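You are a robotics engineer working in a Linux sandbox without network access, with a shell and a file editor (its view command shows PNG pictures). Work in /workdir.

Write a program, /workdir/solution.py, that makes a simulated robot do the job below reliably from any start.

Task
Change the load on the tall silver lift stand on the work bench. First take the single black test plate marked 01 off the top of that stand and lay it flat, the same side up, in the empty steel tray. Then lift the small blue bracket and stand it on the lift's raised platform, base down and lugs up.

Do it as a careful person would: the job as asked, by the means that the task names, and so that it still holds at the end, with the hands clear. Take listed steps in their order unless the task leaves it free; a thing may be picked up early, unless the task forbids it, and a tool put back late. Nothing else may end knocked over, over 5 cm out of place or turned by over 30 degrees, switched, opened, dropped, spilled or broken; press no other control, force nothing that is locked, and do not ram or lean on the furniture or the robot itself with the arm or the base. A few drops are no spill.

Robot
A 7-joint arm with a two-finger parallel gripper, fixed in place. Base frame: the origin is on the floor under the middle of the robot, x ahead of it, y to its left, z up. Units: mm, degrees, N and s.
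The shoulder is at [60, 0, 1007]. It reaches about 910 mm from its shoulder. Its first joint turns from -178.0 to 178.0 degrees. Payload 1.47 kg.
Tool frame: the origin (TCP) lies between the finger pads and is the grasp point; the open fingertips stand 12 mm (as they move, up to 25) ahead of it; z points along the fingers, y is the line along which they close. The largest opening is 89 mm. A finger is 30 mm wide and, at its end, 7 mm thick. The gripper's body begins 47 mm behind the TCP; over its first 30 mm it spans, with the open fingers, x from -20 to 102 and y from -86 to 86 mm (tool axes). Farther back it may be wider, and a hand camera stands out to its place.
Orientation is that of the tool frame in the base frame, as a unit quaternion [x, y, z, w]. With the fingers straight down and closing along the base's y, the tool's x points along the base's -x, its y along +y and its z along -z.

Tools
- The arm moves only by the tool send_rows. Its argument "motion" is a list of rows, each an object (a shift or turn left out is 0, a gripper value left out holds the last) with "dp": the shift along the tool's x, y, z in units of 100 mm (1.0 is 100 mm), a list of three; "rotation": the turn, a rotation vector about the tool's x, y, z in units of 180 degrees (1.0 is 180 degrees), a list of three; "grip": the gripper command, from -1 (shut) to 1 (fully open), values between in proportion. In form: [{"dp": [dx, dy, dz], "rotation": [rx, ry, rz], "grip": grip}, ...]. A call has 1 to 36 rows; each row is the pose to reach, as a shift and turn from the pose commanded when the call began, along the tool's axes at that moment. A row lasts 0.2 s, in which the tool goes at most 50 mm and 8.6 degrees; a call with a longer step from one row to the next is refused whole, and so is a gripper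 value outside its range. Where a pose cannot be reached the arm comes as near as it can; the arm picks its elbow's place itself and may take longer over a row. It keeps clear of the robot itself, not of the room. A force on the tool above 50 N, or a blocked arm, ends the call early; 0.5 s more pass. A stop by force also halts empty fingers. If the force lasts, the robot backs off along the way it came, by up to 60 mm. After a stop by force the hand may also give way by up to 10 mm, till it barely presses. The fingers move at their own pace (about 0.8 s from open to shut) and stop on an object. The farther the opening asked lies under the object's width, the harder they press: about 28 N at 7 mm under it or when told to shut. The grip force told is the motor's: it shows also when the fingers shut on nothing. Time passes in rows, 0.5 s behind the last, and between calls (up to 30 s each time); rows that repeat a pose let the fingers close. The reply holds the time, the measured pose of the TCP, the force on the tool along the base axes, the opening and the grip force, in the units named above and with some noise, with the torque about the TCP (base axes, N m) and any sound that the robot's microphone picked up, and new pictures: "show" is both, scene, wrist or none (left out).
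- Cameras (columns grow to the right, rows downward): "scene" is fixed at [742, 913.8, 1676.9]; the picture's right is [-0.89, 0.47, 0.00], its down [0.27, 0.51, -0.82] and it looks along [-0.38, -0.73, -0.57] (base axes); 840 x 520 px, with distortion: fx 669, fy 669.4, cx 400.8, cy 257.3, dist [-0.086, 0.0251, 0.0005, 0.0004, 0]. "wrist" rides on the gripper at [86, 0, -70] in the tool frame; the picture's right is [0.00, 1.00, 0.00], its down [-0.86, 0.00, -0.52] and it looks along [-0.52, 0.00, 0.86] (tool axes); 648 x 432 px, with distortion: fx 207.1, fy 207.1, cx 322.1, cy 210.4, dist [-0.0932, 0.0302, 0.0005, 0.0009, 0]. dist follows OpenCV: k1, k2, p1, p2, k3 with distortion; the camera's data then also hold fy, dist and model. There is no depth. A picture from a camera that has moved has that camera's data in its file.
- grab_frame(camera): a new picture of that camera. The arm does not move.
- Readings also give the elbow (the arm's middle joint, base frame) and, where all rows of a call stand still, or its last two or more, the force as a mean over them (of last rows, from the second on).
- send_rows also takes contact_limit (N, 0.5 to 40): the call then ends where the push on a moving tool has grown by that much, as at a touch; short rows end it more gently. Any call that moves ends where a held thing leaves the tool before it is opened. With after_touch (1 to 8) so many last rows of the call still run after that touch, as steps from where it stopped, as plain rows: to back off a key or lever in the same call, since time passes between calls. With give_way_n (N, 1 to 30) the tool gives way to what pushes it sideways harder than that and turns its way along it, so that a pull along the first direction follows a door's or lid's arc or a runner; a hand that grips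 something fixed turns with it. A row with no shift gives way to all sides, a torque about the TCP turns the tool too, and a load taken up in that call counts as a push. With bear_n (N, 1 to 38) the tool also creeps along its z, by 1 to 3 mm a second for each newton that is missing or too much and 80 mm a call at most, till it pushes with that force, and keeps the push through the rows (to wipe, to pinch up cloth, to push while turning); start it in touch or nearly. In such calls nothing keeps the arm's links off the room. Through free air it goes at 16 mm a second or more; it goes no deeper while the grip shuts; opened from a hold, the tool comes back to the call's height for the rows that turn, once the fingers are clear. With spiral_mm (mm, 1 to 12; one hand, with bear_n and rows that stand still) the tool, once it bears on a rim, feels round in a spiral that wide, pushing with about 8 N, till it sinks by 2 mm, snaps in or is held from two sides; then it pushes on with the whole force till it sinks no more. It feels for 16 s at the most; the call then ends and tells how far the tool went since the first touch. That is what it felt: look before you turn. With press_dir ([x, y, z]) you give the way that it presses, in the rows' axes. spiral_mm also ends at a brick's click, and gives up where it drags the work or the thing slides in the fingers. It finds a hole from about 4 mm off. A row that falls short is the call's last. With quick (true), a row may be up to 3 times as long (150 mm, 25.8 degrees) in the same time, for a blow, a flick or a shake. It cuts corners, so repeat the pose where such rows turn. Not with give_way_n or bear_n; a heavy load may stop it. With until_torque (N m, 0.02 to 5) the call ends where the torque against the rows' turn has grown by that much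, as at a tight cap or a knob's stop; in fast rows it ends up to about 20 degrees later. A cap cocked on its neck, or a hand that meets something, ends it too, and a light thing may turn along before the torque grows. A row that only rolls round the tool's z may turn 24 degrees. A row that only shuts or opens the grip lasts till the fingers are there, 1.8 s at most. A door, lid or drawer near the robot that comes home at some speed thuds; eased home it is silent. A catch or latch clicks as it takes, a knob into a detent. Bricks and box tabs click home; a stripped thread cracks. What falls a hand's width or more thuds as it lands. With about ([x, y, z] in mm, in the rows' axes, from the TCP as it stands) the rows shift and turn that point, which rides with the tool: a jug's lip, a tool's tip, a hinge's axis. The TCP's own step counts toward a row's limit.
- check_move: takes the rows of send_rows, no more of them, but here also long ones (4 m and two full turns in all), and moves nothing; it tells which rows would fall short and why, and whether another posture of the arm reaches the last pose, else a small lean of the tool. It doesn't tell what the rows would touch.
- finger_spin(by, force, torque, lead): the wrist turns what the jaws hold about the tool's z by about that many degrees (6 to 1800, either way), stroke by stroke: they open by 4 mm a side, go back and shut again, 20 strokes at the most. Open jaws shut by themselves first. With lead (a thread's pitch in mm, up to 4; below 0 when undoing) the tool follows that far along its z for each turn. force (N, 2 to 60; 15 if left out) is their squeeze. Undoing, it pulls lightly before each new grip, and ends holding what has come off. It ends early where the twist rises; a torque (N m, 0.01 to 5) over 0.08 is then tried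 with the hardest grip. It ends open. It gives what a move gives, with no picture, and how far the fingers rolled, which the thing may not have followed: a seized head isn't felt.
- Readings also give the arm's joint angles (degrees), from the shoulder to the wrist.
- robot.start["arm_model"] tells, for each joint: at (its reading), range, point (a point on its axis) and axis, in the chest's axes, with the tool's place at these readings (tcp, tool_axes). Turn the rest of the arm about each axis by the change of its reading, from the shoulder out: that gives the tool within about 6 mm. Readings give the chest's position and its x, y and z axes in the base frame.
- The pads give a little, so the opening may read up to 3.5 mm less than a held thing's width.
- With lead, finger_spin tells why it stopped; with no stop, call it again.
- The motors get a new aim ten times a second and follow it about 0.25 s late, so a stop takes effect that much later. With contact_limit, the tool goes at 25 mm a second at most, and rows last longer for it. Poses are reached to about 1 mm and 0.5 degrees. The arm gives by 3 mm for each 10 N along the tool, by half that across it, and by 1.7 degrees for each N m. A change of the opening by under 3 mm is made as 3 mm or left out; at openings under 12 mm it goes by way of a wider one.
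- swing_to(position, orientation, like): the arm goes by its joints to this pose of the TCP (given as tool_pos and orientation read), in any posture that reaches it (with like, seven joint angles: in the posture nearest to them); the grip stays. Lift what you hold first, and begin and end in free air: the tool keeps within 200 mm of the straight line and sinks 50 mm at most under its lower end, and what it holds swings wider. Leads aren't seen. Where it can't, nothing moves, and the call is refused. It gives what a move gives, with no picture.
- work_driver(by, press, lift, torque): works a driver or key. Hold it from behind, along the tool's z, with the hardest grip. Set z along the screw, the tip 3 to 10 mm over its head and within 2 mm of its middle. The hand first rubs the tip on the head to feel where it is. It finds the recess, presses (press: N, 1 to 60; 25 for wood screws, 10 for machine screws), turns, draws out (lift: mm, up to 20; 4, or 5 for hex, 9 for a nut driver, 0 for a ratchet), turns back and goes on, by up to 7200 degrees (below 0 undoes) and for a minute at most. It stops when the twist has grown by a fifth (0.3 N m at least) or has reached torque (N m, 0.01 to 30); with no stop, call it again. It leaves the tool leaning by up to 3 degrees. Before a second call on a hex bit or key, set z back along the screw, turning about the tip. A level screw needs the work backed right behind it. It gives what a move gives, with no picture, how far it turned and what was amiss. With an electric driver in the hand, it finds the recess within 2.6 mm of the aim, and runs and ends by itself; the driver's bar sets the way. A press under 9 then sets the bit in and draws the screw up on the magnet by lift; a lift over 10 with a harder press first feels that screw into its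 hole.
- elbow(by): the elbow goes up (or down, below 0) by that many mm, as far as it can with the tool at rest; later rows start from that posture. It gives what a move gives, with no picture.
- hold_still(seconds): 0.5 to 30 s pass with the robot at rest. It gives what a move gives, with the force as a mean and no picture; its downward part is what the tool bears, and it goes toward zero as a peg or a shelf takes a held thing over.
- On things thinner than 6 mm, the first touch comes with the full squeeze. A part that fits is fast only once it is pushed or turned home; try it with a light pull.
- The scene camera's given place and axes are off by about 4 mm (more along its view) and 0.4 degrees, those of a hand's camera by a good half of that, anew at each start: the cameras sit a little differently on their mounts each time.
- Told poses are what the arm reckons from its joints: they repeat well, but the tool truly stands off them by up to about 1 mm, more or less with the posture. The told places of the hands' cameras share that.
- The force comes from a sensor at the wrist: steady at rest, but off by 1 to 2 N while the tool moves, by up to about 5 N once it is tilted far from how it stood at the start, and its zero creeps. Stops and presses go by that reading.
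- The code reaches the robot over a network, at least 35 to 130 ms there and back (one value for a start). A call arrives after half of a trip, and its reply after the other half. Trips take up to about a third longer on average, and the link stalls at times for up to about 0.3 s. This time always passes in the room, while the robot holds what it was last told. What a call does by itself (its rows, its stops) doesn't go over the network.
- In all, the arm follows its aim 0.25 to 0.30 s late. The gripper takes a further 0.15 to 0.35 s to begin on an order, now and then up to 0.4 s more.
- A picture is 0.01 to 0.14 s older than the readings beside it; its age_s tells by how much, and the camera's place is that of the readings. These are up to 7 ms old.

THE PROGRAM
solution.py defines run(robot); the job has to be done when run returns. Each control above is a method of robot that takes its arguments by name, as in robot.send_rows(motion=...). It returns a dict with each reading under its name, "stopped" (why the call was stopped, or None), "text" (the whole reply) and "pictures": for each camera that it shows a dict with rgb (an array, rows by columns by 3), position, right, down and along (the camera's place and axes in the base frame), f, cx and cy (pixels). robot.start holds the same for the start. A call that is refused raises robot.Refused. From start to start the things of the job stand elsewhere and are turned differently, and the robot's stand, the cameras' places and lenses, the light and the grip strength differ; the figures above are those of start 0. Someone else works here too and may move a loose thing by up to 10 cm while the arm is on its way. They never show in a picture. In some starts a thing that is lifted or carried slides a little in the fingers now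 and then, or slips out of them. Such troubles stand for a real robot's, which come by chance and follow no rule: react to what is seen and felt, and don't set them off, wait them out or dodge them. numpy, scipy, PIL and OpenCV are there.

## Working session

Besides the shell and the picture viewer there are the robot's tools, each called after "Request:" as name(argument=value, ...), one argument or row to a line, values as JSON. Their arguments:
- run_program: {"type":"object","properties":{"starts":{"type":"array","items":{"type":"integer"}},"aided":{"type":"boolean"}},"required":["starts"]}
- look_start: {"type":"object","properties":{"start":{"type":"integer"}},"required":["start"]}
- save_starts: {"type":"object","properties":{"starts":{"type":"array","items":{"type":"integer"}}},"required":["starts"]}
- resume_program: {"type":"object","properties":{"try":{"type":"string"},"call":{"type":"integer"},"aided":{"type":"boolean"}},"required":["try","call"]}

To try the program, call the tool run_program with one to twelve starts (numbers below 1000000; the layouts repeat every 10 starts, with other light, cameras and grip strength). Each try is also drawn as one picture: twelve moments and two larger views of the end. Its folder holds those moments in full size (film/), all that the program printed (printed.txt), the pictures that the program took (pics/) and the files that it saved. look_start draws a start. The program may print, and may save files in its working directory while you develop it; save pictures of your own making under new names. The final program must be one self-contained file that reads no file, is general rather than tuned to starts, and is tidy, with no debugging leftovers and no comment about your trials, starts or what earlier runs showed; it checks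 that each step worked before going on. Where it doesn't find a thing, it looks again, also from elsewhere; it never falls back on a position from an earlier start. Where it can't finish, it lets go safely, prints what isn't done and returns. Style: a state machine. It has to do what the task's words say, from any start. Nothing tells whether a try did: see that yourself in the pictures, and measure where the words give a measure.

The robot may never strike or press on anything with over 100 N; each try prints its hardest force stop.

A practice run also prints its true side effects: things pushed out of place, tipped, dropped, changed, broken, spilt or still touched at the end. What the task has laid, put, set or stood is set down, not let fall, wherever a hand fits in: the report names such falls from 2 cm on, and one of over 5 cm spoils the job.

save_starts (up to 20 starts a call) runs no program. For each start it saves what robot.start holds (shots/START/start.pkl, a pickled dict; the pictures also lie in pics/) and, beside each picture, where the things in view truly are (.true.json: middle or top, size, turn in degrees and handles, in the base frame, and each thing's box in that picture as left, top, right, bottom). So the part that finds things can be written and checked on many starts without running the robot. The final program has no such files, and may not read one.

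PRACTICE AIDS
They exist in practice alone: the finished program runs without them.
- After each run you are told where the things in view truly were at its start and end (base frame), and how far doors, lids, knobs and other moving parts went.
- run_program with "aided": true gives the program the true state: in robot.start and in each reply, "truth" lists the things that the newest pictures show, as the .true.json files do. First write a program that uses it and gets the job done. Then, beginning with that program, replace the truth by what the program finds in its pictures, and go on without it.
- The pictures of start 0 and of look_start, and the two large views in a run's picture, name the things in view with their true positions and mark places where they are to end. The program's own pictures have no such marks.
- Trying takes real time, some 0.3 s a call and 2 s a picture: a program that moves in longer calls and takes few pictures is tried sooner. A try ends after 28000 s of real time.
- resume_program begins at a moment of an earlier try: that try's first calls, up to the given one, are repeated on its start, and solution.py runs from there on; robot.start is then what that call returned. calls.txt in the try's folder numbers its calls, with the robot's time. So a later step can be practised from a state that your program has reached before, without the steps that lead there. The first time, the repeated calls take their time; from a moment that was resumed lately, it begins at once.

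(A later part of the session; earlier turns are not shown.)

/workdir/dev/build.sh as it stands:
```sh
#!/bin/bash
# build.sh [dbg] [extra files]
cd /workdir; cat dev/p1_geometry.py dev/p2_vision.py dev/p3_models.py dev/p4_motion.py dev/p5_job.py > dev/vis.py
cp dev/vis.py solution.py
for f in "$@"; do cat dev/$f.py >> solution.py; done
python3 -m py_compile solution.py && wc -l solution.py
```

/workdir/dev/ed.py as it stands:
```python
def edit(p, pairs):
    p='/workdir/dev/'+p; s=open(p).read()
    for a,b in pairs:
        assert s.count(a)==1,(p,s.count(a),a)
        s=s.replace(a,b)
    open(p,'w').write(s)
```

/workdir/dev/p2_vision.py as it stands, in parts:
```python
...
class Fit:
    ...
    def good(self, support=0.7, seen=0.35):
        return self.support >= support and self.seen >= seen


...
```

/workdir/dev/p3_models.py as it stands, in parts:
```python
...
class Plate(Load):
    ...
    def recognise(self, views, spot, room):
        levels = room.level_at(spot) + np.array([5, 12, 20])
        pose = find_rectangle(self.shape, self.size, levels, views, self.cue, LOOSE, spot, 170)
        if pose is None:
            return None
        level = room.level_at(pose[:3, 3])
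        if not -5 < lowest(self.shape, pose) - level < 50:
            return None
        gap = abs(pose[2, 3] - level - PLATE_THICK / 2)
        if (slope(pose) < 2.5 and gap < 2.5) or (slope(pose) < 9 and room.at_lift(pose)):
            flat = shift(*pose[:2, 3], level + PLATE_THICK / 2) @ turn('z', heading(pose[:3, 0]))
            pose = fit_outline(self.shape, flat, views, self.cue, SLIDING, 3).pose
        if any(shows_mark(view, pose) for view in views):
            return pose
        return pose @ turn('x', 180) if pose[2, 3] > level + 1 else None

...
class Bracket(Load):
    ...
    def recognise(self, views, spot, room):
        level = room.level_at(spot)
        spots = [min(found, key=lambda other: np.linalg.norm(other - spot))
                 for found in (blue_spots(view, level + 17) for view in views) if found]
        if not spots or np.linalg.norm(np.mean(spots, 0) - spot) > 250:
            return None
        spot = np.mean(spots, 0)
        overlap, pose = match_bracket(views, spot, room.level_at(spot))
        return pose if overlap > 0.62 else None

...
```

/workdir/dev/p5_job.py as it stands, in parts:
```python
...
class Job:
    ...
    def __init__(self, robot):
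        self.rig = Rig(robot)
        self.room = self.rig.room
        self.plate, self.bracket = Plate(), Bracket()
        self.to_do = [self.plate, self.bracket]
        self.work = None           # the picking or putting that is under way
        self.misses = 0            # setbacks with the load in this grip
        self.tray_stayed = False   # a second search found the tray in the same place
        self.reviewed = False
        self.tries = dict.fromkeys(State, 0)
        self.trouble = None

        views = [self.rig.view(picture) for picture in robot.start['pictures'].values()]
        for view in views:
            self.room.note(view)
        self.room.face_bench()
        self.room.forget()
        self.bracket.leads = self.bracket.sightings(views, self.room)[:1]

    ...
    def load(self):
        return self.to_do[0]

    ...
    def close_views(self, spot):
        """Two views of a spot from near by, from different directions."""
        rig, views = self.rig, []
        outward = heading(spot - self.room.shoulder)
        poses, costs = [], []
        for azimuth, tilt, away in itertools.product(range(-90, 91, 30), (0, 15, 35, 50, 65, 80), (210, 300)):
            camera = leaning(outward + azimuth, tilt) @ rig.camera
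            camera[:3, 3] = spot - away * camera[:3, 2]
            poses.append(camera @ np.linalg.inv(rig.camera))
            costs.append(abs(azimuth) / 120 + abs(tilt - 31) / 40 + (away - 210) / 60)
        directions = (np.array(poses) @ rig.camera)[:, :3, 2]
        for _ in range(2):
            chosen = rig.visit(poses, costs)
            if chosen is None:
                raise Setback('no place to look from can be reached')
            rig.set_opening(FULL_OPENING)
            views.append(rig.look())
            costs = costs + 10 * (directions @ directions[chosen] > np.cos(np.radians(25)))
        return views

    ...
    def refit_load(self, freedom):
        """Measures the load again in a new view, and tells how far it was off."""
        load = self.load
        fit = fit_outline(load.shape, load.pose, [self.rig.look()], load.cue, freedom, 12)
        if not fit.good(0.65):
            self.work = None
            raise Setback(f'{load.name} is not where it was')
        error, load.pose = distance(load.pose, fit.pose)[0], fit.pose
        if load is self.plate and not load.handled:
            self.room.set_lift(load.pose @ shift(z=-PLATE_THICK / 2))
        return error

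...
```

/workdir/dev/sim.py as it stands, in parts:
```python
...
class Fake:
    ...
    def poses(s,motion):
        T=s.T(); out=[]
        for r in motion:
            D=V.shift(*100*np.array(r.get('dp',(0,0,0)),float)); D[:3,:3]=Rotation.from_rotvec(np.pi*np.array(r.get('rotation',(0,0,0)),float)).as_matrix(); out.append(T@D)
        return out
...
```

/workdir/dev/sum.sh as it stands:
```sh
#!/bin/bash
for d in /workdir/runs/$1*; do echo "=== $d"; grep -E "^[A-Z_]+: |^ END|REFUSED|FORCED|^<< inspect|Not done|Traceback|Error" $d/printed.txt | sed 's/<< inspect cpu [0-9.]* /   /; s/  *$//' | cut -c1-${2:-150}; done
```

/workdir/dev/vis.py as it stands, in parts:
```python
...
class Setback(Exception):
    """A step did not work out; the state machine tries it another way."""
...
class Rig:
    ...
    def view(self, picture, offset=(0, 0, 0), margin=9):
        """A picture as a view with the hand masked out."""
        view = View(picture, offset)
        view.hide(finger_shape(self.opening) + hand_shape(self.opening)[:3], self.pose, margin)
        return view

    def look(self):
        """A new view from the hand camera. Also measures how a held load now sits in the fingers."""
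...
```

```bash
cd /workdir/dev && python3 - <<'E'
from ed import edit
edit('p3_models.py',[("return pose if overlap > 0.62 else None","return pose if overlap > 0.58 else None")])
edit('p5_job.py',[
("""        self.misses = 0            # setbacks with the load in this grip
""","""        self.misses = 0            # setbacks with the load in this grip
        self.vain_looks = []       # places of the camera from which the load was last sought in vain
"""),
('''        """Two views of a spot from near by, from different directions."""''',
 '''        """Two views of a spot from near by, from different directions; other ones after a vain look."""'''),
("""            poses.append(camera @ np.linalg.inv(rig.camera))
            costs.append(abs(azimuth) / 120 + abs(tilt - 31) / 40 + (away - 210) / 60)
""","""            tried = sum(np.linalg.norm(camera[:3, 3] - place) < 60 for place in self.vain_looks)
            poses.append(camera @ np.linalg.inv(rig.camera))
            costs.append(abs(azimuth) / 120 + abs(tilt - 31) / 40 + (away - 210) / 60 + tried)
"""),
("""        if pose is None:
            raise Setback(f'{load.name} is not there')
        load.pose = pose
""","""        if pose is None:
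            self.vain_looks += [view.origin for view in views]
            raise Setback(f'{load.name} is not there')
        load.pose, self.vain_looks = pose, []
"""),
("""        if not fit.good(0.65):
            self.work = None
""","""        if not fit.good(0.65):
"""),
])
E
cd /workdir; grep -n "LOWER: the test plate left" runs/019_start30/printed.txt; awk '/FORCED DROP the test plate/{f=1} f{print} /<< check/{if(f) exit}' runs/019_start30/printed.txt | cut -c1-215 | grep -v "fit measure"
```

```text
193:LOWER: the test plate left the fingers
FORCED DROP the test plate row 7 of 17 at [472.  335.5 987.8]
<< carry cpu 0.3 the test plate [730.8 286.1 902.5] yaw 60.5 slope 0.0 TRUE [519.0, 324.0, 909.0] -3.0 tilt 8 [900.0, 917.0]
CARRY: the test plate left the fingers
>> inspect
    send_ n=5 t=185.2 p=[471.2, 335.1, 1100.1] F=[-0.1, -0.1, -0.1] w=0.0 J=[-52, 56, 108, 110, -30, 59, -35] L=99.9 
    swing n=0 t=186.8 p=[538.2, 311.9, 972.4] F=[-0.6, 0.0, 0.4] w=0.0 J=[-28, 27, 70, 104, -28, 58, -36] L=99.9 
    swing n=0 t=188.4 p=[602.9, 221.6, 1150.1] F=[-0.3, -0.3, 0.8] w=0.0 J=[-5, 2, 36, 97, -30, 59, -35] L=99.9 
    swing n=0 t=190.7 p=[504.5, 58.6, 1456.0] F=[-0.3, -0.1, 0.4] w=0.0 J=[18, -25, 0, 90, -30, 59, -35] L=99.9 
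    swing n=0 t=192.4 p=[439.9, 307.4, 1098.6] F=[-0.6, 0.1, -0.3] w=0.0 J=[20, -24, 17, 132, 12, 36, -9] L=99.9 
    send_ n=4 t=194.8 p=[438.6, 304.8, 1004.9] F=[-0.2, -0.1, -0.1] w=0.0 J=[22, -19, 18, 144, 15, 20, -11] L=99.9 
    send_ n=2 t=196.8 p=[438.6, 304.8, 1004.6] F=[-0.1, -0.1, -0.2] w=88.8 J=[22, -19, 18, 144, 15, 20, -11] L=99.9 
    view 021 
    send_ n=7 t=199.4 p=[491.7, 347.7, 1010.1] F=[0.0, -0.2, 0.3] w=88.8 J=[20, 16, 23, 90, -6, 74, 4] L=99.9 
    view 022 
      fit refit_tray yellow support 0.91 seen 0.76 moved [2.3 0. ]
   tray [323.7 360.4 900. ] yaw 113.3 slope 0.0  TRUE [324.0, 361.0, 903.0] -67.0 tilt None None lift [ 596.2  513.4 1213. ] yaw 46.9 slope 0.0
<< inspect cpu 1.8 the test plate [518.8 323.6 907.6] yaw 86.9 slope 8.2 TRUE [519.0, 324.0, 909.0] -3.0 tilt 8 [900.0, 917.0]
>> inspect
    send_ n=7 t=203.0 p=[482.9, 299.2, 1011.2] F=[-0.1, 0.1, 0.3] w=88.8 J=[17, -13, 19, 137, 10, 20, -8] L=99.9 
    view 023 
    send_ n=7 t=205.7 p=[538.1, 337.2, 1017.2] F=[-0.3, -0.1, 0.1] w=88.8 J=[19, 23, 21, 80, -8, 78, 5] L=99.9 
    view 024 
<< inspect cpu 1.3 the test plate [518.4 323.8 907.7] yaw -3.2 slope 8.5 TRUE [519.0, 324.0, 909.0] -3.0 tilt 8 [900.0, 917.0]
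>> pick
   PLAN pick az 86 tilt 8 width 80.0 at [ 0.   0.  13.3] cost 3.96 J [ 32.  11.   0.  84.   6.  79. -55.]
    send_ n=11 t=210.8 p=[515.8, 322.0, 985.8] F=[-0.8, 0.1, 0.1] w=88.8 J=[7, 13, 29, 102, -1, 61, -51] L=99.9 
    send_ n=2 t=211.9 p=[515.9, 321.9, 985.9] F=[-0.7, 0.2, 0.1] w=86.1 J=[7, 13, 29, 102, -1, 61, -52] L=99.9 
    view 025 
      fit refit_load colour support 0.98 seen 1.00 moved [0.5 0.1]
<< refit_load cpu 0.1 the test plate [518.4 323.3 907.7] yaw -3.1 slope 8.5 TRUE [519.0, 324.0, 909.0] -3.0 tilt 8 [900.0, 917.0]
    send_ n=7 t=214.2 p=[517.2, 321.8, 960.3] F=[-0.6, 0.1, 0.0] w=86.1 J=[7, 14, 28, 104, -1, 57, -52] L=99.9 
    send_ n=20 t=218.8 p=[517.2, 321.7, 920.7] F=[-0.5, 0.3, 0.1] w=86.1 J=[8, 17, 28, 108, -3, 51, -51] L=99.9 
    send_ n=2 t=221.0 p=[517.9, 321.8, 921.8] F=[-1.0, 0.0, 2.3] w=80.0 J=[8, 17, 28, 108, -3, 51, -51] L=99.9 
    send_ n=13 t=224.3 p=[516.4, 321.7, 984.6] F=[-0.6, -0.2, -0.6] w=80.0 J=[7, 13, 28, 101, -1, 61, -52] L=99.9 
    view 026 held [516.8 322.7 970.6] yaw -3.1 slope 7.7 change [[0.3, -0.0, 0.2], [0.0, 0.5, -0.0]] TRUE [517.0, 324.0, 971.0] -3.0 tilt 7 [963.0, 979.0]
<< pick cpu 1.6 the test plate [518.4 323.3 907.7] yaw -3.1 slope 8.5 TRUE [517.0, 324.0, 971.0] -3.0 tilt 7 [963.0, 979.0]
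>> carry
   PLAN place final True [324.4 360.8 920. ] az 23 tilt 1 cost 0.42 J [ 52.  -6.   2. 102.  -0.  84.  31.]
    send_ n=13 t=228.3 p=[324.1, 360.6, 984.7] F=[-0.2, 0.0, -0.6] w=80.0 J=[17, -6, 35, 120, 4, 65, 27] L=99.9 
    send_ n=7 t=230.4 p=[324.5, 361.3, 950.4] F=[-0.4, -0.1, -0.2] w=80.0 J=[18, -4, 36, 124, 2, 59, 30] L=99.9 
    view 027 held [324.5 361.2 936.3] yaw -67.0 slope 0.3 change [[-0.8, 0.0, -0.1], [-0.0, -0.1, -0.0]] TRUE [325.0, 361.0, 937.0] -67.0 tilt 0 [934.0, 940.0]
      fit refit_tray yellow support 0.79 seen 0.66 moved [0.5 0. ]
   tray [324.  360.8 900. ] yaw 113.3 slope 0.0  TRUE [324.0, 361.0, 903.0] -67.0 tilt None None lift [ 596.2  513.4 1213. ] yaw 46.9 slope 0.0
<< carry cpu 0.4 the test plate [518.4 323.3 907.7] yaw -3.1 slope 8.5 TRUE [325.0, 361.0, 937.0] -67.0 tilt 0 [934.0, 940.0]
>> lower
    send_ n=8 t=232.9 p=[324.3, 361.1, 928.9] F=[-0.2, -0.2, 0.0] w=80.0 J=[18, -2, 36, 126, 2, 56, 29] L=99.9 
    send_ n=17 t=235.9 p=[324.4, 361.2, 920.9] F=[-0.6, 0.1, 0.8] w=80.0 J=[18, -2, 36, 127, 1, 54, 30] L=99.9 stopped in row 12: the force on the tool changed b
    send_ n=1 t=237.5 p=[325.6, 362.7, 930.2] F=[-1.8, -0.8, 5.8] w=60.1 J=[18, -2, 36, 126, 1, 56, 30] L=99.9 stopped in row 1: the held thing left the tool; th
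<< lower cpu 0.0 the test plate [518.4 323.3 907.7] yaw -3.1 slope 8.5 TRUE [328.0, 358.0, 906.0] -66.0 tilt 0 [904.0, 909.0]
LOWER: the test plate left the fingers
>> inspect
    send_ n=4 t=239.2 p=[324.0, 359.9, 982.4] F=[-0.4, -0.4, 0.6] w=0.0 J=[18, -6, 35, 120, 4, 65, 28] L=99.9 
    send_ n=9 t=241.8 p=[299.6, 328.2, 1003.9] F=[-0.4, 0.3, -0.2] w=0.0 J=[37, -38, 18, 157, 23, 26, -16] L=99.9 
    send_ n=2 t=243.8 p=[299.6, 328.3, 1003.7] F=[-0.4, 0.3, 0.0] w=88.8 J=[37, -38, 18, 157, 23, 26, -16] L=99.9 
    view 028 
    send_ n=7 t=246.4 p=[339.2, 381.3, 1009.6] F=[-0.4, -0.1, 0.5] w=88.8 J=[26, -1, 28, 111, 1, 70, -1] L=99.9 
    view 029 
      fit refit_tray yellow support 1.00 seen 0.93 moved [0.5 0. ]
   tray [324.5 361.1 900. ] yaw 113.3 slope 0.0  TRUE [324.0, 361.0, 903.0] -67.0 tilt None None lift [ 596.2  513.4 1213. ] yaw 46.9 slope 0.0
      fit recognise colour support 1.00 seen 1.00 moved [0. 0.]
<< inspect cpu 1.2 the test plate [328.8 354.  905.5] yaw 24.2 slope 0.0 TRUE [329.0, 354.0, 906.0] -66.0 tilt 0 [904.0, 909.0]
>> pick
   PLAN pick az 24 tilt 0 width 80.0 at [ 0.   0.  13.3] cost 3.81 J [ 48.  -6.   4. 102.   0.  84.  28.]
    send_ n=6 t=250.2 p=[328.8, 353.4, 983.7] F=[-0.5, 0.0, 0.3] w=88.8 J=[24, -6, 27, 120, 3, 65, 26] L=99.9 
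    send_ n=2 t=251.7 p=[328.7, 353.6, 983.5] F=[-0.7, 0.1, 0.2] w=86.1 J=[24, -6, 27, 120, 3, 65, 26] L=99.9 
    view 030 
      fit refit_load colour support 1.00 seen 1.00 moved [0.4 0. ]
<< refit_load cpu 0.1 the test plate [328.6 354.4 905.5] yaw 24.2 slope 0.0 TRUE [329.0, 354.0, 906.0] -66.0 tilt 0 [904.0, 909.0]
    send_ n=7 t=253.9 p=[328.9, 354.8, 958.2] F=[-0.6, -0.1, 0.1] w=86.1 J=[25, -4, 28, 123, 2, 61, 27] L=99.9 
    send_ n=20 t=258.6 p=[328.6, 354.3, 918.5] F=[-0.5, -0.3, 0.3] w=86.1 J=[25, -2, 28, 127, 1, 54, 28] L=99.9 
    send_ n=2 t=260.6 p=[328.9, 354.9, 920.1] F=[-1.1, -1.1, 4.3] w=80.0 J=[25, -2, 28, 127, 1, 55, 28] L=99.9 
    send_ n=5 t=262.2 p=[328.4, 354.4, 930.6] F=[0.0, -0.1, -0.3] w=80.0 J=[25, -3, 28, 126, 2, 56, 28] L=99.9 
<< pick cpu 0.8 the test plate [328.6 354.4 905.5] yaw 24.2 slope 0.0 TRUE [328.0, 354.0, 917.0] -66.0 tilt 0 [914.0, 920.0]
>> lower
    send_ n=1 t=263.1 p=[329.4, 355.1, 929.3] F=[-0.2, -0.4, -0.5] w=80.0 J=[25, -2, 28, 126, 1, 56, 28] L=99.9 
    send_ n=18 t=266.0 p=[328.9, 354.9, 920.0] F=[0.0, 0.1, 0.7] w=80.0 J=[25, -2, 28, 127, 1, 55, 28] L=99.9 stopped in row 11: the force on the tool changed b
    send_ n=1 t=266.9 p=[328.9, 354.8, 923.0] F=[-0.3, -0.3, -0.1] w=80.0 J=[25, -2, 28, 127, 1, 55, 28] L=99.9 
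    send_ n=11 t=268.5 p=[328.8, 354.7, 920.2] F=[-0.4, -0.4, 0.4] w=80.0 J=[25, -2, 28, 127, 1, 55, 28] L=99.9 stopped in row 5: the force on the tool changed by
    send_ n=2 t=270.0 p=[328.8, 354.7, 920.2] F=[-0.5, -0.6, 0.0] w=86.1 J=[25, -2, 28, 127, 1, 55, 28] L=99.9 
<< lower cpu 0.0 the test plate [328.6 354.4 905.5] yaw 24.2 slope 0.0 TRUE [329.0, 355.0, 906.0] -66.0 tilt 0 [904.0, 909.0]
>> check
    send_ n=13 t=273.2 p=[328.4, 354.5, 983.8] F=[-0.5, -0.5, 0.2] w=86.1 J=[25, -6, 27, 120, 3, 65, 26] L=99.9 
    view 031 
      fit check colour support 1.00 seen 1.00 moved [0.3 0.1]
      fit refit_tray yellow support 0.99 seen 0.85 moved [0.1 0.1]
   tray [324.4 361.  900. ] yaw 113.4 slope 0.0  TRUE [324.0, 361.0, 903.0] -67.0 tilt None None lift [ 596.2  513.4 1213. ] yaw 46.9 slope 0.0
<< check cpu 0.1 the test plate [328.6 354.7 905.5] yaw 24.1 slope 0.0 TRUE [329.0, 355.0, 906.0] -66.0 tilt 0 [904.0, 909.0]
```

```bash
cd /workdir && dev/build.sh dbg x_drop
```

```text
1654 solution.py
```

Request:
run_program(
  starts=[37,43,44,45,50,51,52,53,54,55,56,57],
  aided=true,
)

```text
start 37: the program ran to its end; ended at 249 s after 165 calls; force stops 0; side effects: plate was dropped, not set down; blue part was dropped, not set down; picture: runs/020_start37/film.png
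truly, at the start (base frame, mm): black test plate middle [491.0, 478.0, 1216.0], turned -43.0 degrees; parts tray top [290.0, 266.0, 903.0], turned 53.0 degrees; small blue bracket middle [472.0, -52.0, 919.0], turned -61.0 degrees; lift platen top top [491.0, 478.0, 1213.0], turned -45.0 degrees
truly, at the end (base frame, mm): black test plate middle [290.0, 266.0, 906.0], turned -126.0 degrees; parts tray top [290.0, 266.0, 903.0], turned 53.0 degrees; small blue bracket middle [490.0, 475.0, 1232.0], turned 133.0 degrees; lift platen top top [491.0, 478.0, 1213.0], turned -45.0 degrees; lift platen middle [491.0, 478.0, 1181.0], slid to 99.8 (shut 0.0, open 100.0)
truly, parts that move: lift platen slides from 0 (shut) to 100 (open) mm: 100 at the start, 99.8 to 100 on the way, 99.8 at the end; air start button slides from 0 (shut) to 3 (open) mm: -0 at the start, -0 to -0 on the way, -0 at the end; air vent button slides from 0 (shut) to 3 (open) mm: -0 at the start, -0 to -0 on the way, -0 at the end; lift lever turns from -25 (shut) to 25 (open) degrees: 25 at the start, 25 to 25 on the way, 25 at the end

start 43: the program ran to its end; ended at 225 s after 142 calls; force stops 0; side effects: plate was dropped, not set down; blue part was dropped, not set down; picture: runs/020_start43/film.png
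truly, at the start (base frame, mm): black test plate middle [491.0, 478.0, 1216.0], turned -43.0 degrees; parts tray top [254.0, 459.0, 903.0], turned 58.0 degrees; small blue bracket middle [394.0, 180.0, 919.0], turned 42.0 degrees; lift platen top top [491.0, 478.0, 1213.0], turned -45.0 degrees; lift platen middle [491.0, 478.0, 1181.0], slid to 100.0 (shut 0.0, open 100.0)
truly, at the end (base frame, mm): black test plate middle [253.0, 460.0, 906.0], turned -32.0 degrees; parts tray top [254.0, 459.0, 903.0], turned 58.0 degrees; small blue bracket middle [492.0, 479.0, 1232.0], turned 45.0 degrees; lift platen top top [491.0, 478.0, 1213.0], turned -45.0 degrees; lift platen middle [491.0, 478.0, 1181.0], slid to 99.7 (shut 0.0, open 100.0)
truly, parts that move: lift platen slides from 0 (shut) to 100 (open) mm: 100 at the start, 99.7 to 100 on the way, 99.7 at the end; air start button slides from 0 (shut) to 3 (open) mm: -0 at the start, -0 to -0 on the way, -0 at the end; air vent button slides from 0 (shut) to 3 (open) mm: -0 at the start, -0 to -0 on the way, -0 at the end; lift lever turns from -25 (shut) to 25 (open) degrees: 25 at the start, 25 to 25 on the way, 25 at the end

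start 44: the program ran to its end; ended at 575 s after 450 calls; force stops 0; side effects: plate was dropped, not set down; plate doesn't lie flat; picture: runs/020_start44/film.png
truly, at the start (base frame, mm): black test plate middle [561.0, 478.0, 1216.0], turned -43.0 degrees; parts tray top [406.0, 450.0, 903.0], turned 123.0 degrees; small blue bracket middle [573.0, -15.0, 919.0], turned 7.0 degrees; lift platen top top [561.0, 478.0, 1213.0], turned -45.0 degrees; lift platen middle [561.0, 478.0, 1181.0], slid to 100.0 (shut 0.0, open 100.0)
truly, at the end (base frame, mm): black test plate middle [526.0, 410.0, 919.0], turned -45.0 degrees; parts tray top [406.0, 450.0, 903.0], turned 123.0 degrees; small blue bracket middle [573.0, -15.0, 919.0], turned 7.0 degrees; lift platen top top [561.0, 478.0, 1213.0], turned -45.0 degrees; hex key middle [641.0, 154.0, 902.0], turned -42.0 degrees; spanner middle [535.0, 275.0, 904.0], turned -48.0 degrees
truly, parts that move: lift platen slides from 0 (shut) to 100 (open) mm: 100 at the start, 99.8 to 100 on the way, 99.8 at the end; air start button slides from 0 (shut) to 3 (open) mm: -0 at the start, -0 to -0 on the way, -0 at the end; air vent button slides from 0 (shut) to 3 (open) mm: -0 at the start, -0 to -0 on the way, -0 at the end; lift lever turns from -25 (shut) to 25 (open) degrees: 25 at the start, 25 to 25 on the way, 25 at the end; pusher slides from 0 (shut) to 112 (open) mm: 0 at the start, 0 to 0 on the way, 0 at the end; stacker lever turns from -25 (shut) to 25 (open) degrees: -25 at the start, -25 to -25 on the way, -25 at the end; clamp jaw slides from 0 (shut) to 58 (open) mm: 0 at the start, 0 to 0 on the way, 0 at the end; lift speed knob turns from 0 (shut) to 180 (open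) degrees: 90 at the start, 90 to 90 on the way, 90 at the end

start 45: the program ran to its end; ended at 394 s after 236 calls; force stops 0; side effects: plate was dropped, not set down; blue part was dropped, not set down; picture: runs/020_start45/film.png
truly, at the start (base frame, mm): black test plate middle [561.0, 478.0, 1216.0], turned -43.0 degrees; parts tray top [330.0, 381.0, 903.0], turned -133.0 degrees; small blue bracket middle [532.0, 77.0, 919.0], turned -17.0 degrees; lift platen top top [561.0, 478.0, 1213.0], turned -45.0 degrees
truly, at the end (base frame, mm): black test plate middle [331.0, 382.0, 906.0], turned -43.0 degrees; parts tray top [329.0, 382.0, 903.0], turned -132.0 degrees; small blue bracket middle [562.0, 479.0, 1232.0], turned 45.0 degrees; lift platen top top [561.0, 478.0, 1213.0], turned -45.0 degrees; lift platen middle [561.0, 478.0, 1181.0], slid to 99.8 (shut 0.0, open 100.0)
truly, parts that move: lift platen slides from 0 (shut) to 100 (open) mm: 100 at the start, 99.8 to 100 on the way, 99.8 at the end; air start button slides from 0 (shut) to 3 (open) mm: -0 at the start, -0 to -0 on the way, -0 at the end; air vent button slides from 0 (shut) to 3 (open) mm: -0 at the start, -0 to -0 on the way, -0 at the end; lift lever turns from -25 (shut) to 25 (open) degrees: 25 at the start, 25 to 25 on the way, 25 at the end

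start 50: the program ran to its end; ended at 218 s after 137 calls; force stops 0; side effects: plate was dropped, not set down; blue part was dropped, not set down; picture: runs/020_start50/film.png
truly, at the start (base frame, mm): black test plate middle [597.0, 514.0, 1216.0], turned -43.0 degrees; parts tray top [333.0, 363.0, 903.0], turned -64.0 degrees; small blue bracket middle [533.0, 88.0, 919.0], turned 169.0 degrees; lift platen top top [597.0, 514.0, 1213.0], turned -45.0 degrees
truly, at the end (base frame, mm): black test plate middle [332.0, 363.0, 906.0], turned -64.0 degrees; parts tray top [333.0, 363.0, 903.0], turned -64.0 degrees; small blue bracket middle [598.0, 514.0, 1232.0], turned -135.0 degrees; lift platen top top [597.0, 514.0, 1213.0], turned -45.0 degrees; lift platen middle [597.0, 514.0, 1181.0], slid to 99.5 (shut 0.0, open 100.0)
truly, parts that move: lift platen slides from 0 (shut) to 100 (open) mm: 100 at the start, 99.5 to 100 on the way, 99.5 at the end; air start button slides from 0 (shut) to 3 (open) mm: -0 at the start, -0 to -0 on the way, -0 at the end; air vent button slides from 0 (shut) to 3 (open) mm: -0 at the start, -0 to -0 on the way, -0 at the end; lift lever turns from -25 (shut) to 25 (open) degrees: 25 at the start, 25 to 25 on the way, 25 at the end

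start 51: the program ran to its end; ended at 319 s after 195 calls; force stops 0; side effects: none; picture: runs/020_start51/film.png
truly, at the start (base frame, mm): black test plate middle [561.0, 408.0, 1216.0], turned -43.0 degrees; parts tray top [214.0, 302.0, 903.0], turned 30.0 degrees; small blue bracket middle [332.0, 133.0, 919.0], turned 26.0 degrees; lift platen top top [561.0, 408.0, 1213.0], turned -45.0 degrees
truly, at the end (base frame, mm): black test plate middle [214.0, 302.0, 906.0], turned 30.0 degrees; parts tray top [214.0, 302.0, 903.0], turned 30.0 degrees; small blue bracket middle [563.0, 409.0, 1232.0], turned 45.0 degrees; lift platen top top [561.0, 408.0, 1213.0], turned -45.0 degrees; lift platen middle [561.0, 408.0, 1180.0], slid to 99.2 (shut 0.0, open 100.0)
truly, parts that move: lift platen slides from 0 (shut) to 100 (open) mm: 100 at the start, 99.2 to 100 on the way, 99.2 at the end; air start button slides from 0 (shut) to 3 (open) mm: -0 at the start, -0 to -0 on the way, -0 at the end; air vent button slides from 0 (shut) to 3 (open) mm: -0 at the start, -0 to -0 on the way, -0 at the end; lift lever turns from -25 (shut) to 25 (open) degrees: 25 at the start, 25 to 25 on the way, 25 at the end

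start 52: the program ran to its end; ended at 296 s after 174 calls; force stops 0; side effects: plate was dropped, not set down; picture: runs/020_start52/film.png
truly, at the start (base frame, mm): black test plate middle [526.0, 443.0, 1216.0], turned -43.0 degrees; parts tray top [327.0, 314.0, 903.0], turned 141.0 degrees; small blue bracket middle [407.0, 91.0, 919.0], turned 141.0 degrees; lift platen top top [526.0, 443.0, 1213.0], turned -45.0 degrees; lift platen middle [526.0, 443.0, 1181.0], slid to 100.0 (shut 0.0, open 100.0); steel parts tray middle [327.0, 314.0, 911.0], turned 141.0 degrees
truly, at the end (base frame, mm): black test plate middle [326.0, 314.0, 906.0], turned -40.0 degrees; parts tray top [326.0, 313.0, 903.0], turned 140.0 degrees; small blue bracket middle [523.0, 436.0, 1232.0], turned -132.0 degrees; lift platen top top [526.0, 443.0, 1213.0], turned -45.0 degrees; lift platen middle [526.0, 443.0, 1181.0], slid to 99.5 (shut 0.0, open 100.0)
truly, parts that move: lift platen slides from 0 (shut) to 100 (open) mm: 100 at the start, 99.5 to 100 on the way, 99.5 at the end; air start button slides from 0 (shut) to 3 (open) mm: -0 at the start, -0 to -0 on the way, -0 at the end; air vent button slides from 0 (shut) to 3 (open) mm: -0 at the start, -0 to -0 on the way, -0 at the end; lift lever turns from -25 (shut) to 25 (open) degrees: 25 at the start, 25 to 25 on the way, 25 at the end

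start 53: the program ran to its end; ended at 185 s after 106 calls; force stops 0; side effects: plate was dropped, not set down; blue part was dropped, not set down; picture: runs/020_start53/film.png
truly, at the start (base frame, mm): black test plate middle [491.0, 478.0, 1216.0], turned -43.0 degrees; parts tray top [254.0, 459.0, 903.0], turned 58.0 degrees; small blue bracket middle [394.0, 180.0, 919.0], turned 42.0 degrees; lift platen top top [491.0, 478.0, 1213.0], turned -45.0 degrees; lift platen middle [491.0, 478.0, 1181.0], slid to 100.0 (shut 0.0, open 100.0)
truly, at the end (base frame, mm): black test plate middle [254.0, 460.0, 906.0], turned -32.0 degrees; parts tray top [254.0, 459.0, 903.0], turned 58.0 degrees; small blue bracket middle [491.0, 478.0, 1232.0], turned 45.0 degrees; lift platen top top [491.0, 478.0, 1213.0], turned -45.0 degrees; lift platen middle [491.0, 478.0, 1180.0], slid to 99.3 (shut 0.0, open 100.0)
truly, parts that move: lift platen slides from 0 (shut) to 100 (open) mm: 100 at the start, 99.3 to 100 on the way, 99.3 at the end; air start button slides from 0 (shut) to 3 (open) mm: -0 at the start, -0 to -0 on the way, -0 at the end; air vent button slides from 0 (shut) to 3 (open) mm: -0 at the start, -0 to -0 on the way, -0 at the end; lift lever turns from -25 (shut) to 25 (open) degrees: 25 at the start, 25 to 25 on the way, 25 at the end

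start 54: the program ran to its end; ended at 1159 s after 738 calls; force stops 0; side effects: plate was dropped, not set down; blue part was dropped, not set down; picture: runs/020_start54/film.png
truly, at the start (base frame, mm): black test plate middle [561.0, 478.0, 1216.0], turned -43.0 degrees; parts tray top [406.0, 450.0, 903.0], turned 123.0 degrees; small blue bracket middle [573.0, -15.0, 919.0], turned 7.0 degrees; lift platen top top [561.0, 478.0, 1213.0], turned -45.0 degrees
truly, at the end (base frame, mm): black test plate middle [415.0, 438.0, 906.0], turned -54.0 degrees; parts tray top [404.0, 451.0, 903.0], turned 122.0 degrees; small blue bracket middle [457.0, 202.0, 919.0], turned 44.0 degrees; lift platen top top [561.0, 478.0, 1213.0], turned -45.0 degrees; spanner middle [540.0, 268.0, 904.0], turned -48.0 degrees; hex key middle [641.0, 154.0, 902.0], turned -42.0 degrees; air vent button middle [639.0, 374.0, 938.0], slid to -0.0 (shut 0.0, open 3.0); air start button middle [611.0, 402.0, 938.0], slid to -0.0 (shut 0.0, open 3.0); lift platen middle [561.0, 478.0, 1181.0], slid to 99.5 (shut 0.0, open 100.0); steel parts tray middle [404.0, 451.0, 911.0], turned 122.0 degrees
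truly, parts that move: lift platen slides from 0 (shut) to 100 (open) mm: 100 at the start, 99.5 to 100 on the way, 99.5 at the end; air start button slides from 0 (shut) to 3 (open) mm: -0 at the start, -0 to -0 on the way, -0 at the end; air vent button slides from 0 (shut) to 3 (open) mm: -0 at the start, -0 to -0 on the way, -0 at the end; lift lever turns from -25 (shut) to 25 (open) degrees: 25 at the start, 25 to 25 on the way, 25 at the end; stacker lever turns from -25 (shut) to 25 (open) degrees: -25 at the start, -25 to -25 on the way, -25 at the end; pusher slides from 0 (shut) to 112 (open) mm: 0 at the start, 0 to 0 on the way, 0 at the end; clamp jaw slides from 0 (shut) to 58 (open) mm: 0 at the start, 0 to 0 on the way, 0 at the end; lift speed knob turns from 0 (shut) to 180 (open) degrees: 90 at the start, 90 to 90 on the way, 90 at the end

start 55: the program ran to its end; ended at 277 s after 168 calls; force stops 0; side effects: none; picture: runs/020_start55/film.png
truly, at the start (base frame, mm): black test plate middle [561.0, 478.0, 1216.0], turned -43.0 degrees; parts tray top [330.0, 381.0, 903.0], turned -133.0 degrees; small blue bracket middle [532.0, 77.0, 919.0], turned -17.0 degrees; lift platen top top [561.0, 478.0, 1213.0], turned -45.0 degrees
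truly, at the end (base frame, mm): black test plate middle [332.0, 381.0, 906.0], turned 47.0 degrees; parts tray top [330.0, 381.0, 903.0], turned -133.0 degrees; small blue bracket middle [562.0, 479.0, 1232.0], turned 45.0 degrees; lift platen top top [561.0, 478.0, 1213.0], turned -45.0 degrees; lift platen middle [561.0, 478.0, 1181.0], slid to 99.7 (shut 0.0, open 100.0)
truly, parts that move: lift platen slides from 0 (shut) to 100 (open) mm: 100 at the start, 99.7 to 100 on the way, 99.7 at the end; air start button slides from 0 (shut) to 3 (open) mm: -0 at the start, -0 to -0 on the way, -0 at the end; air vent button slides from 0 (shut) to 3 (open) mm: -0 at the start, -0 to -0 on the way, -0 at the end; lift lever turns from -25 (shut) to 25 (open) degrees: 25 at the start, 25 to 25 on the way, 25 at the end

start 56: the program ran to its end; ended at 291 s after 177 calls; force stops 0; side effects: plate was dropped, not set down; picture: runs/020_start56/film.png
truly, at the start (base frame, mm): black test plate middle [526.0, 443.0, 1216.0], turned -43.0 degrees; parts tray top [175.0, 377.0, 903.0], turned 137.0 degrees; small blue bracket middle [245.0, 234.0, 919.0], turned -140.0 degrees; lift platen top top [526.0, 443.0, 1213.0], turned -45.0 degrees; lift platen middle [526.0, 443.0, 1181.0], slid to 100.0 (shut 0.0, open 100.0)
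truly, at the end (base frame, mm): black test plate middle [174.0, 379.0, 906.0], turned 47.0 degrees; parts tray top [175.0, 377.0, 903.0], turned 137.0 degrees; small blue bracket middle [527.0, 443.0, 1232.0], turned 45.0 degrees; lift platen top top [526.0, 443.0, 1213.0], turned -45.0 degrees; lift platen middle [526.0, 443.0, 1181.0], slid to 99.9 (shut 0.0, open 100.0)
truly, parts that move: lift platen slides from 0 (shut) to 100 (open) mm: 100 at the start, 99.7 to 100 on the way, 99.9 at the end; air start button slides from 0 (shut) to 3 (open) mm: -0 at the start, -0 to -0 on the way, -0 at the end; air vent button slides from 0 (shut) to 3 (open) mm: -0 at the start, -0 to -0 on the way, -0 at the end; lift lever turns from -25 (shut) to 25 (open) degrees: 25 at the start, 25 to 25 on the way, 25 at the end; pusher slides from 0 (shut) to 112 (open) mm: 0 at the start, 0 to 0 on the way, 0 at the end

start 57: the program ran to its end; ended at 196 s after 120 calls; force stops 0; side effects: none; picture: runs/020_start57/film.png
truly, at the start (base frame, mm): black test plate middle [491.0, 478.0, 1216.0], turned -43.0 degrees; parts tray top [290.0, 266.0, 903.0], turned 53.0 degrees; small blue bracket middle [472.0, -52.0, 919.0], turned -61.0 degrees; lift platen top top [491.0, 478.0, 1213.0], turned -45.0 degrees
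truly, at the end (base frame, mm): black test plate middle [291.0, 266.0, 906.0], turned 53.0 degrees; parts tray top [290.0, 266.0, 903.0], turned 53.0 degrees; small blue bracket middle [490.0, 478.0, 1231.0], turned 45.0 degrees; lift platen top top [491.0, 478.0, 1212.0], turned -45.0 degrees; lift platen middle [491.0, 478.0, 1180.0], slid to 99.0 (shut 0.0, open 100.0)
truly, parts that move: lift platen slides from 0 (shut) to 100 (open) mm: 100 at the start, 99 to 100 on the way, 99 at the end; air start button slides from 0 (shut) to 3 (open) mm: -0 at the start, -0 to -0 on the way, -0 at the end; air vent button slides from 0 (shut) to 3 (open) mm: -0 at the start, -0 to -0 on the way, -0 at the end; lift lever turns from -25 (shut) to 25 (open) degrees: 25 at the start, 25 to 25 on the way, 25 at the end
```

```bash
cd /workdir && dev/sum.sh 020_start44 170 | uniq -c | head -50;  dev/sum.sh 020_start54 170 | uniq -c | head -90
```

```text
      1 === /workdir/runs/020_start44
      1 FORCED DROP the test plate row 3 of 8 at [ 487.5  399.1 1263.2]
      1 PICK: the test plate left the fingers
      1    the test plate [ 560.8  477.8 1216.2] yaw 47.1 slope 0.0 TRUE [526.0, 410.0, 919.0] -45.0 tilt 23 [900.0, 938.0]
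      1 INSPECT: the test plate is not there
      2    the test plate [ 560.8  477.8 1216.2] yaw 47.1 slope 0.0 TRUE [526.0, 410.0, 919.0] -45.0 tilt 23 [900.0, 938.0]
      1 INSPECT: the test plate is not there
      1    the test plate [ 560.8  477.8 1216.2] yaw 47.1 slope 0.0 TRUE [526.0, 410.0, 919.0] -45.0 tilt 23 [900.0, 938.0]
      1 INSPECT: the test plate is not there
      1    the test plate [ 560.8  477.8 1216.2] yaw 47.1 slope 0.0 TRUE [526.0, 410.0, 919.0] -45.0 tilt 23 [900.0, 938.0]
      1 INSPECT: the test plate is not there
      1    the test plate [ 560.8  477.8 1216.2] yaw 47.1 slope 0.0 TRUE [526.0, 410.0, 919.0] -45.0 tilt 23 [900.0, 938.0]
      1 INSPECT: the test plate is not there
      2    the test plate [ 560.8  477.8 1216.2] yaw 47.1 slope 0.0 TRUE [526.0, 410.0, 919.0] -45.0 tilt 23 [900.0, 938.0]
      1 INSPECT: the test plate is not there
      1    the test plate [ 560.8  477.8 1216.2] yaw 47.1 slope 0.0 TRUE [526.0, 410.0, 919.0] -45.0 tilt 23 [900.0, 938.0]
      1 INSPECT: the test plate is not there
      1    the test plate [ 560.8  477.8 1216.2] yaw 47.1 slope 0.0 TRUE [526.0, 410.0, 919.0] -45.0 tilt 23 [900.0, 938.0]
      1 INSPECT: the test plate is not there
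      1    the test plate [ 560.8  477.8 1216.2] yaw 47.1 slope 0.0 TRUE [526.0, 410.0, 919.0] -45.0 tilt 23 [900.0, 938.0]
      1 INSPECT: the test plate is not there
      2    the test plate [ 560.8  477.8 1216.2] yaw 47.1 slope 0.0 TRUE [526.0, 410.0, 919.0] -45.0 tilt 23 [900.0, 938.0]
      1 INSPECT: the test plate is not there
      1    the test plate [ 560.8  477.8 1216.2] yaw 47.1 slope 0.0 TRUE [526.0, 410.0, 919.0] -45.0 tilt 23 [900.0, 938.0]
      1 INSPECT: the test plate is not there
      1    the test plate [ 560.8  477.8 1216.2] yaw 47.1 slope 0.0 TRUE [526.0, 410.0, 919.0] -45.0 tilt 23 [900.0, 938.0]
      1 INSPECT: the test plate is not there
      1    the test plate [ 560.8  477.8 1216.2] yaw 47.1 slope 0.0 TRUE [526.0, 410.0, 919.0] -45.0 tilt 23 [900.0, 938.0]
      1 INSPECT: the test plate is not there
      2    the test plate [ 560.8  477.8 1216.2] yaw 47.1 slope 0.0 TRUE [526.0, 410.0, 919.0] -45.0 tilt 23 [900.0, 938.0]
      1 INSPECT: the test plate is not there
      1    the test plate [ 562.9  476.2 1216.2] yaw 44.8 slope 0.0 TRUE [526.0, 410.0, 919.0] -45.0 tilt 23 [900.0, 938.0]
      1 PICK: the fingers met something on their way to the test plate
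      1    the test plate [ 560.5  477.  1206.6] yaw 45.0 slope 0.0 TRUE [526.0, 410.0, 919.0] -45.0 tilt 23 [900.0, 938.0]
      1 INSPECT: the test plate is not there
      2    the test plate [ 560.5  477.  1206.6] yaw 45.0 slope 0.0 TRUE [526.0, 410.0, 919.0] -45.0 tilt 23 [900.0, 938.0]
      1 INSPECT: the test plate is not there
      1    the test plate [ 560.5  477.  1206.6] yaw 45.0 slope 0.0 TRUE [526.0, 410.0, 919.0] -45.0 tilt 23 [900.0, 938.0]
      1 INSPECT: the test plate is not there
      1    the test plate [ 560.5  477.  1206.6] yaw 45.0 slope 0.0 TRUE [526.0, 410.0, 919.0] -45.0 tilt 23 [900.0, 938.0]
      1 INSPECT: the test plate is not there
      1    the test plate [ 560.5  477.  1206.6] yaw 45.0 slope 0.0 TRUE [526.0, 410.0, 919.0] -45.0 tilt 23 [900.0, 938.0]
      1 INSPECT: the test plate is not there
      2    the test plate [ 560.5  477.  1206.6] yaw 45.0 slope 0.0 TRUE [526.0, 410.0, 919.0] -45.0 tilt 23 [900.0, 938.0]
      1 INSPECT: the test plate is not there
      1    the test plate [ 560.5  477.  1206.6] yaw 45.0 slope 0.0 TRUE [526.0, 410.0, 919.0] -45.0 tilt 23 [900.0, 938.0]
      1 INSPECT: the test plate is not there
      1    the test plate [ 560.5  477.  1206.6] yaw 45.0 slope 0.0 TRUE [526.0, 410.0, 919.0] -45.0 tilt 23 [900.0, 938.0]
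      1 INSPECT: the test plate is not there
      1    the test plate [ 560.5  477.  1206.6] yaw 45.0 slope 0.0 TRUE [526.0, 410.0, 919.0] -45.0 tilt 23 [900.0, 938.0]
      1 === /workdir/runs/020_start54
      1 FORCED DROP the test plate row 7 of 12 at [ 407.4  445.1 1008.1]
      1 CARRY: the test plate left the fingers
      1    the test plate [414.1 437.7 905.5] yaw 36.0 slope 0.0 TRUE [415.0, 438.0, 906.0] -54.0 tilt 0 [904.0, 909.0]
      1    the blue bracket [572.7 -14.4 900. ] yaw 6.5 slope 0.0 TRUE [573.0, -15.0, 919.0] 7.0 tilt 0 [900.0, 938.0]
      1 FORCED DROP the blue bracket row 3 of 10 at [ 527.3  441.5 1283.6]
      1 CARRY: the blue bracket left the fingers
      1    the blue bracket [572.9 -14.8 900. ] yaw 7.0 slope 0.0 TRUE [422.0, 381.0, 922.0] 26.0 tilt 77 [904.0, 940.0]
      1 INSPECT: the blue bracket is not there
      1    the blue bracket [427.6 361.4 911.4] yaw -158.8 slope 62.3 TRUE [422.0, 381.0, 922.0] 26.0 tilt 77 [904.0, 940.0]
      1    the blue bracket [430.3 364.9 915.6] yaw -153.0 slope 78.1 TRUE [422.0, 381.0, 922.0] 26.0 tilt 77 [904.0, 940.0]
      1    the blue bracket [439.5 207.7 914. ] yaw -124.3 slope 90.0 TRUE [425.0, 218.0, 914.0] 56.0 tilt 90 [900.0, 928.0]
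      1 PICK: the blue bracket left the fingers
      1    the blue bracket [446.1 206.2 900. ] yaw 61.8 slope 0.0 TRUE [447.0, 206.0, 919.0] 62.0 tilt 0 [900.0, 938.0]
      1 PICK: the blue bracket left the fingers
      1    the blue bracket [447.3 209.5 900. ] yaw 59.6 slope 0.0 TRUE [448.0, 210.0, 919.0] 59.0 tilt 0 [900.0, 938.0]
      1 CARRY: the blue bracket left the fingers
      1    the blue bracket [465.  215.1 900. ] yaw 60.2 slope 0.0 TRUE [466.0, 216.0, 919.0] 60.0 tilt 0 [900.0, 938.0]
      1    the blue bracket [464.8 215.6 900. ] yaw 59.8 slope 0.0 TRUE [466.0, 216.0, 919.0] 60.0 tilt 0 [900.0, 938.0]
      3 CARRY: the lift's platform is not to be seen in its raised place
      1    the blue bracket [452.2 198.  900. ] yaw 71.9 slope 0.0 TRUE [453.0, 198.0, 919.0] 72.0 tilt 0 [900.0, 938.0]
      3 CARRY: the lift's platform is not to be seen in its raised place
      1    the blue bracket [453.  199.7 900. ] yaw 71.8 slope 0.0 TRUE [454.0, 200.0, 919.0] 72.0 tilt 0 [900.0, 938.0]
      1    the blue bracket [451.9 201.2 900. ] yaw 72.4 slope 0.0 TRUE [453.0, 201.0, 919.0] 72.0 tilt 0 [900.0, 938.0]
      3 CARRY: the lift's platform is not to be seen in its raised place
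      1    the blue bracket [451.7 196.8 900. ] yaw 71.5 slope 0.0 TRUE [453.0, 197.0, 919.0] 71.0 tilt 0 [900.0, 938.0]
      3 CARRY: the lift's platform is not to be seen in its raised place
      1    the blue bracket [451.7 198.5 900. ] yaw 72.0 slope 0.0 TRUE [453.0, 199.0, 919.0] 72.0 tilt 0 [900.0, 938.0]
      1    the blue bracket [452.5 198.1 900. ] yaw 72.7 slope 0.0 TRUE [453.0, 198.0, 919.0] 73.0 tilt 0 [900.0, 938.0]
      3 CARRY: the lift's platform is not to be seen in its raised place
      1    the blue bracket [452.6 198.  900. ] yaw 72.2 slope 0.0 TRUE [454.0, 198.0, 919.0] 72.0 tilt 0 [900.0, 938.0]
      3 CARRY: the lift's platform is not to be seen in its raised place
      1    the blue bracket [452.5 198.5 900. ] yaw 71.4 slope 0.0 TRUE [453.0, 199.0, 919.0] 71.0 tilt 0 [900.0, 938.0]
      3 CARRY: the lift's platform is not to be seen in its raised place
      1    the blue bracket [452.2 199.2 900. ] yaw 72.3 slope 0.0 TRUE [453.0, 199.0, 919.0] 72.0 tilt 0 [900.0, 938.0]
      1 PICK: the blue bracket left the fingers
      1    the blue bracket [453.5 202.1 900. ] yaw 71.5 slope 0.0 TRUE [454.0, 202.0, 919.0] 72.0 tilt 0 [900.0, 938.0]
      1 CARRY: the blue bracket left the fingers
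      1    the blue bracket [497.2 353.7 900. ] yaw 4.3 slope 0.0 TRUE [498.0, 354.0, 919.0] 4.0 tilt 0 [900.0, 938.0]
      3 CARRY: the lift's platform is not to be seen in its raised place
      1    the blue bracket [452.7 197.7 900. ] yaw 161.6 slope 0.0 TRUE [454.0, 198.0, 919.0] -19.0 tilt 0 [900.0, 938.0]
      1 PICK: the blue bracket left the fingers
      1    the blue bracket [450.3 190.1 900. ] yaw 159.4 slope 0.0 TRUE [451.0, 190.0, 919.0] -21.0 tilt 0 [900.0, 938.0]
      1    the blue bracket [450.9 190.1 900. ] yaw 157.0 slope 0.0 TRUE [451.0, 190.0, 919.0] -23.0 tilt 0 [900.0, 938.0]
      3 CARRY: the lift's platform is not to be seen in its raised place
      1    the blue bracket [453.1 198.6 900. ] yaw 161.8 slope 0.0 TRUE [454.0, 199.0, 919.0] -18.0 tilt 0 [900.0, 938.0]
      3 CARRY: the lift's platform is not to be seen in its raised place
      1    the blue bracket [452.6 198.9 900. ] yaw 161.8 slope 0.0 TRUE [453.0, 199.0, 919.0] -18.0 tilt 0 [900.0, 938.0]
      2 CARRY: the lift's platform is not to be seen in its raised place
      1 Not done: stand the blue bracket on the lift's platform. Last trouble: the lift's platform is not to be seen in its raised place
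      1  END {'SURVEY': 1, 'INSPECT': 26, 'PICK': 24, 'CARRY': 51, 'LOWER': 15, 'CHECK': 1} todo ['the blue bracket']
```

```bash
cd /workdir && grep -hE "fit refit_platform" runs/01[3-9]*/printed.txt runs/020*/printed.txt | awk '{print $5}' | sort -n | uniq -c | tr '\n' ';'; echo; grep -nE -B4 "fit refit_platform" runs/020_start54/printed.txt | grep -E "view|refit_platform" | cut -c1-200 | head -12; grep -nE "view|fit recognise|<< inspect|PICK" runs/020_start44/printed.txt | cut -c1-150 | grep -B6 -A8 "562.9"
```

```text
      2 0.45;      1 0.47;      2 0.48;      3 0.49;      3 0.50;      5 0.51;      5 0.52;      3 0.53;      4 0.54;      3 0.55;      1 0.56;      1 0.85;      1 0.90;      1 0.91;      1 0.92;      1 0.93;      3 0.95;      2 0.96;      5 0.97;      7 0.98;     13 0.99;     19 1.00;
115-    view 013 held [ 478.4  386.1 1250.9] yaw 46.7 slope 1.9 change [[4.3, 0.0, -4.5], [-0.0, -2.0, 0.0]] TRUE [478.0, 385.0, 1271.0] 47.0 tilt 5 [1249.0, 1293.0]
116:      fit refit_platform colour support 1.00 seen 1.00 moved [2.1 2.2]
180-    view 022 held [ 472.6  391.2 1249.4] yaw 135.1 slope 4.9 change [[-2.8, 0.0, -3.3], [0.0, -4.7, -0.0]] TRUE [473.0, 392.0, 1268.0] -45.0 tilt 3 [1248.0, 1287.0]
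181:      fit refit_platform colour support 0.95 seen 1.00 moved [28.  21.5]
190-    view 023 held [ 473.4  441.6 1255.1] yaw 113.2 slope 0.1 change [[0.2, 0.0, -0.7], [-0.0, -0.1, -0.0]] TRUE [472.0, 441.0, 1273.0] -67.0 tilt 2 [1253.0, 1292.0]
191:      fit refit_platform colour support 0.96 seen 1.00 moved [18.4 11.3]
200-    view 024 held [ 466.4  417.4 1255.1] yaw 124.9 slope 0.1 change [[-0.0, -0.0, 0.3], [0.0, 0.0, -0.0]] TRUE [465.0, 417.0, 1273.0] -55.0 tilt 2 [1253.0, 1292.0]
201:      fit refit_platform colour support 0.85 seen 1.00 moved [16.9  9.5]
336-    view 042 held [ 483.4  418.5 1256.6] yaw 44.5 slope 0.3 change [[-0.4, 0.0, 0.4], [0.0, -0.4, 0.0]] TRUE [484.0, 419.0, 1274.0] 44.0 tilt 0 [1255.0, 1293.0]
337:      fit refit_platform colour support 0.52 seen 1.00 moved [14.6  0.4]
346-    view 043 held [ 483.3  418.4 1256.5] yaw 44.5 slope 1.2 change [[0.5, -0.0, 0.2], [-0.0, -0.9, -0.0]] TRUE [483.0, 419.0, 1274.0] 44.0 tilt 0 [1255.0, 1293.0]
347:      fit refit_platform colour support 0.54 seen 1.00 moved [12.8  0.2]
202:    view 039 
204:    view 040 
207:<< inspect cpu 1.6 the test plate [ 560.8  477.8 1216.2] yaw 47.1 slope 0.0 TRUE [526.0, 410.0, 919.0] -45.0 tilt 23 [900.0, 938.0]
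211:    view 041 
213:    view 042 
214:      fit recognise colour support 0.85 seen 1.00 moved [0.4 0.1]
215:<< inspect cpu 1.5 the test plate [ 562.9  476.2 1216.2] yaw 44.8 slope 0.0 TRUE [526.0, 410.0, 919.0] -45.0 tilt 23 [900.0, 938.0]
220:    view 043 
224:    view 044 
228:    view 045 
238:PICK: the fingers met something on their way to the test plate
244:    view 046 
246:    view 047 
247:<< inspect cpu 1.2 the test plate [ 560.5  477.  1206.6] yaw 45.0 slope 0.0 TRUE [526.0, 410.0, 919.0] -45.0 tilt 23 [900.0, 938.0]
250:<< inspect cpu 0.0 the test plate [ 560.5  477.  1206.6] yaw 45.0 slope 0.0 TRUE [526.0, 410.0, 919.0] -45.0 tilt 23 [900.0, 938.0]
```

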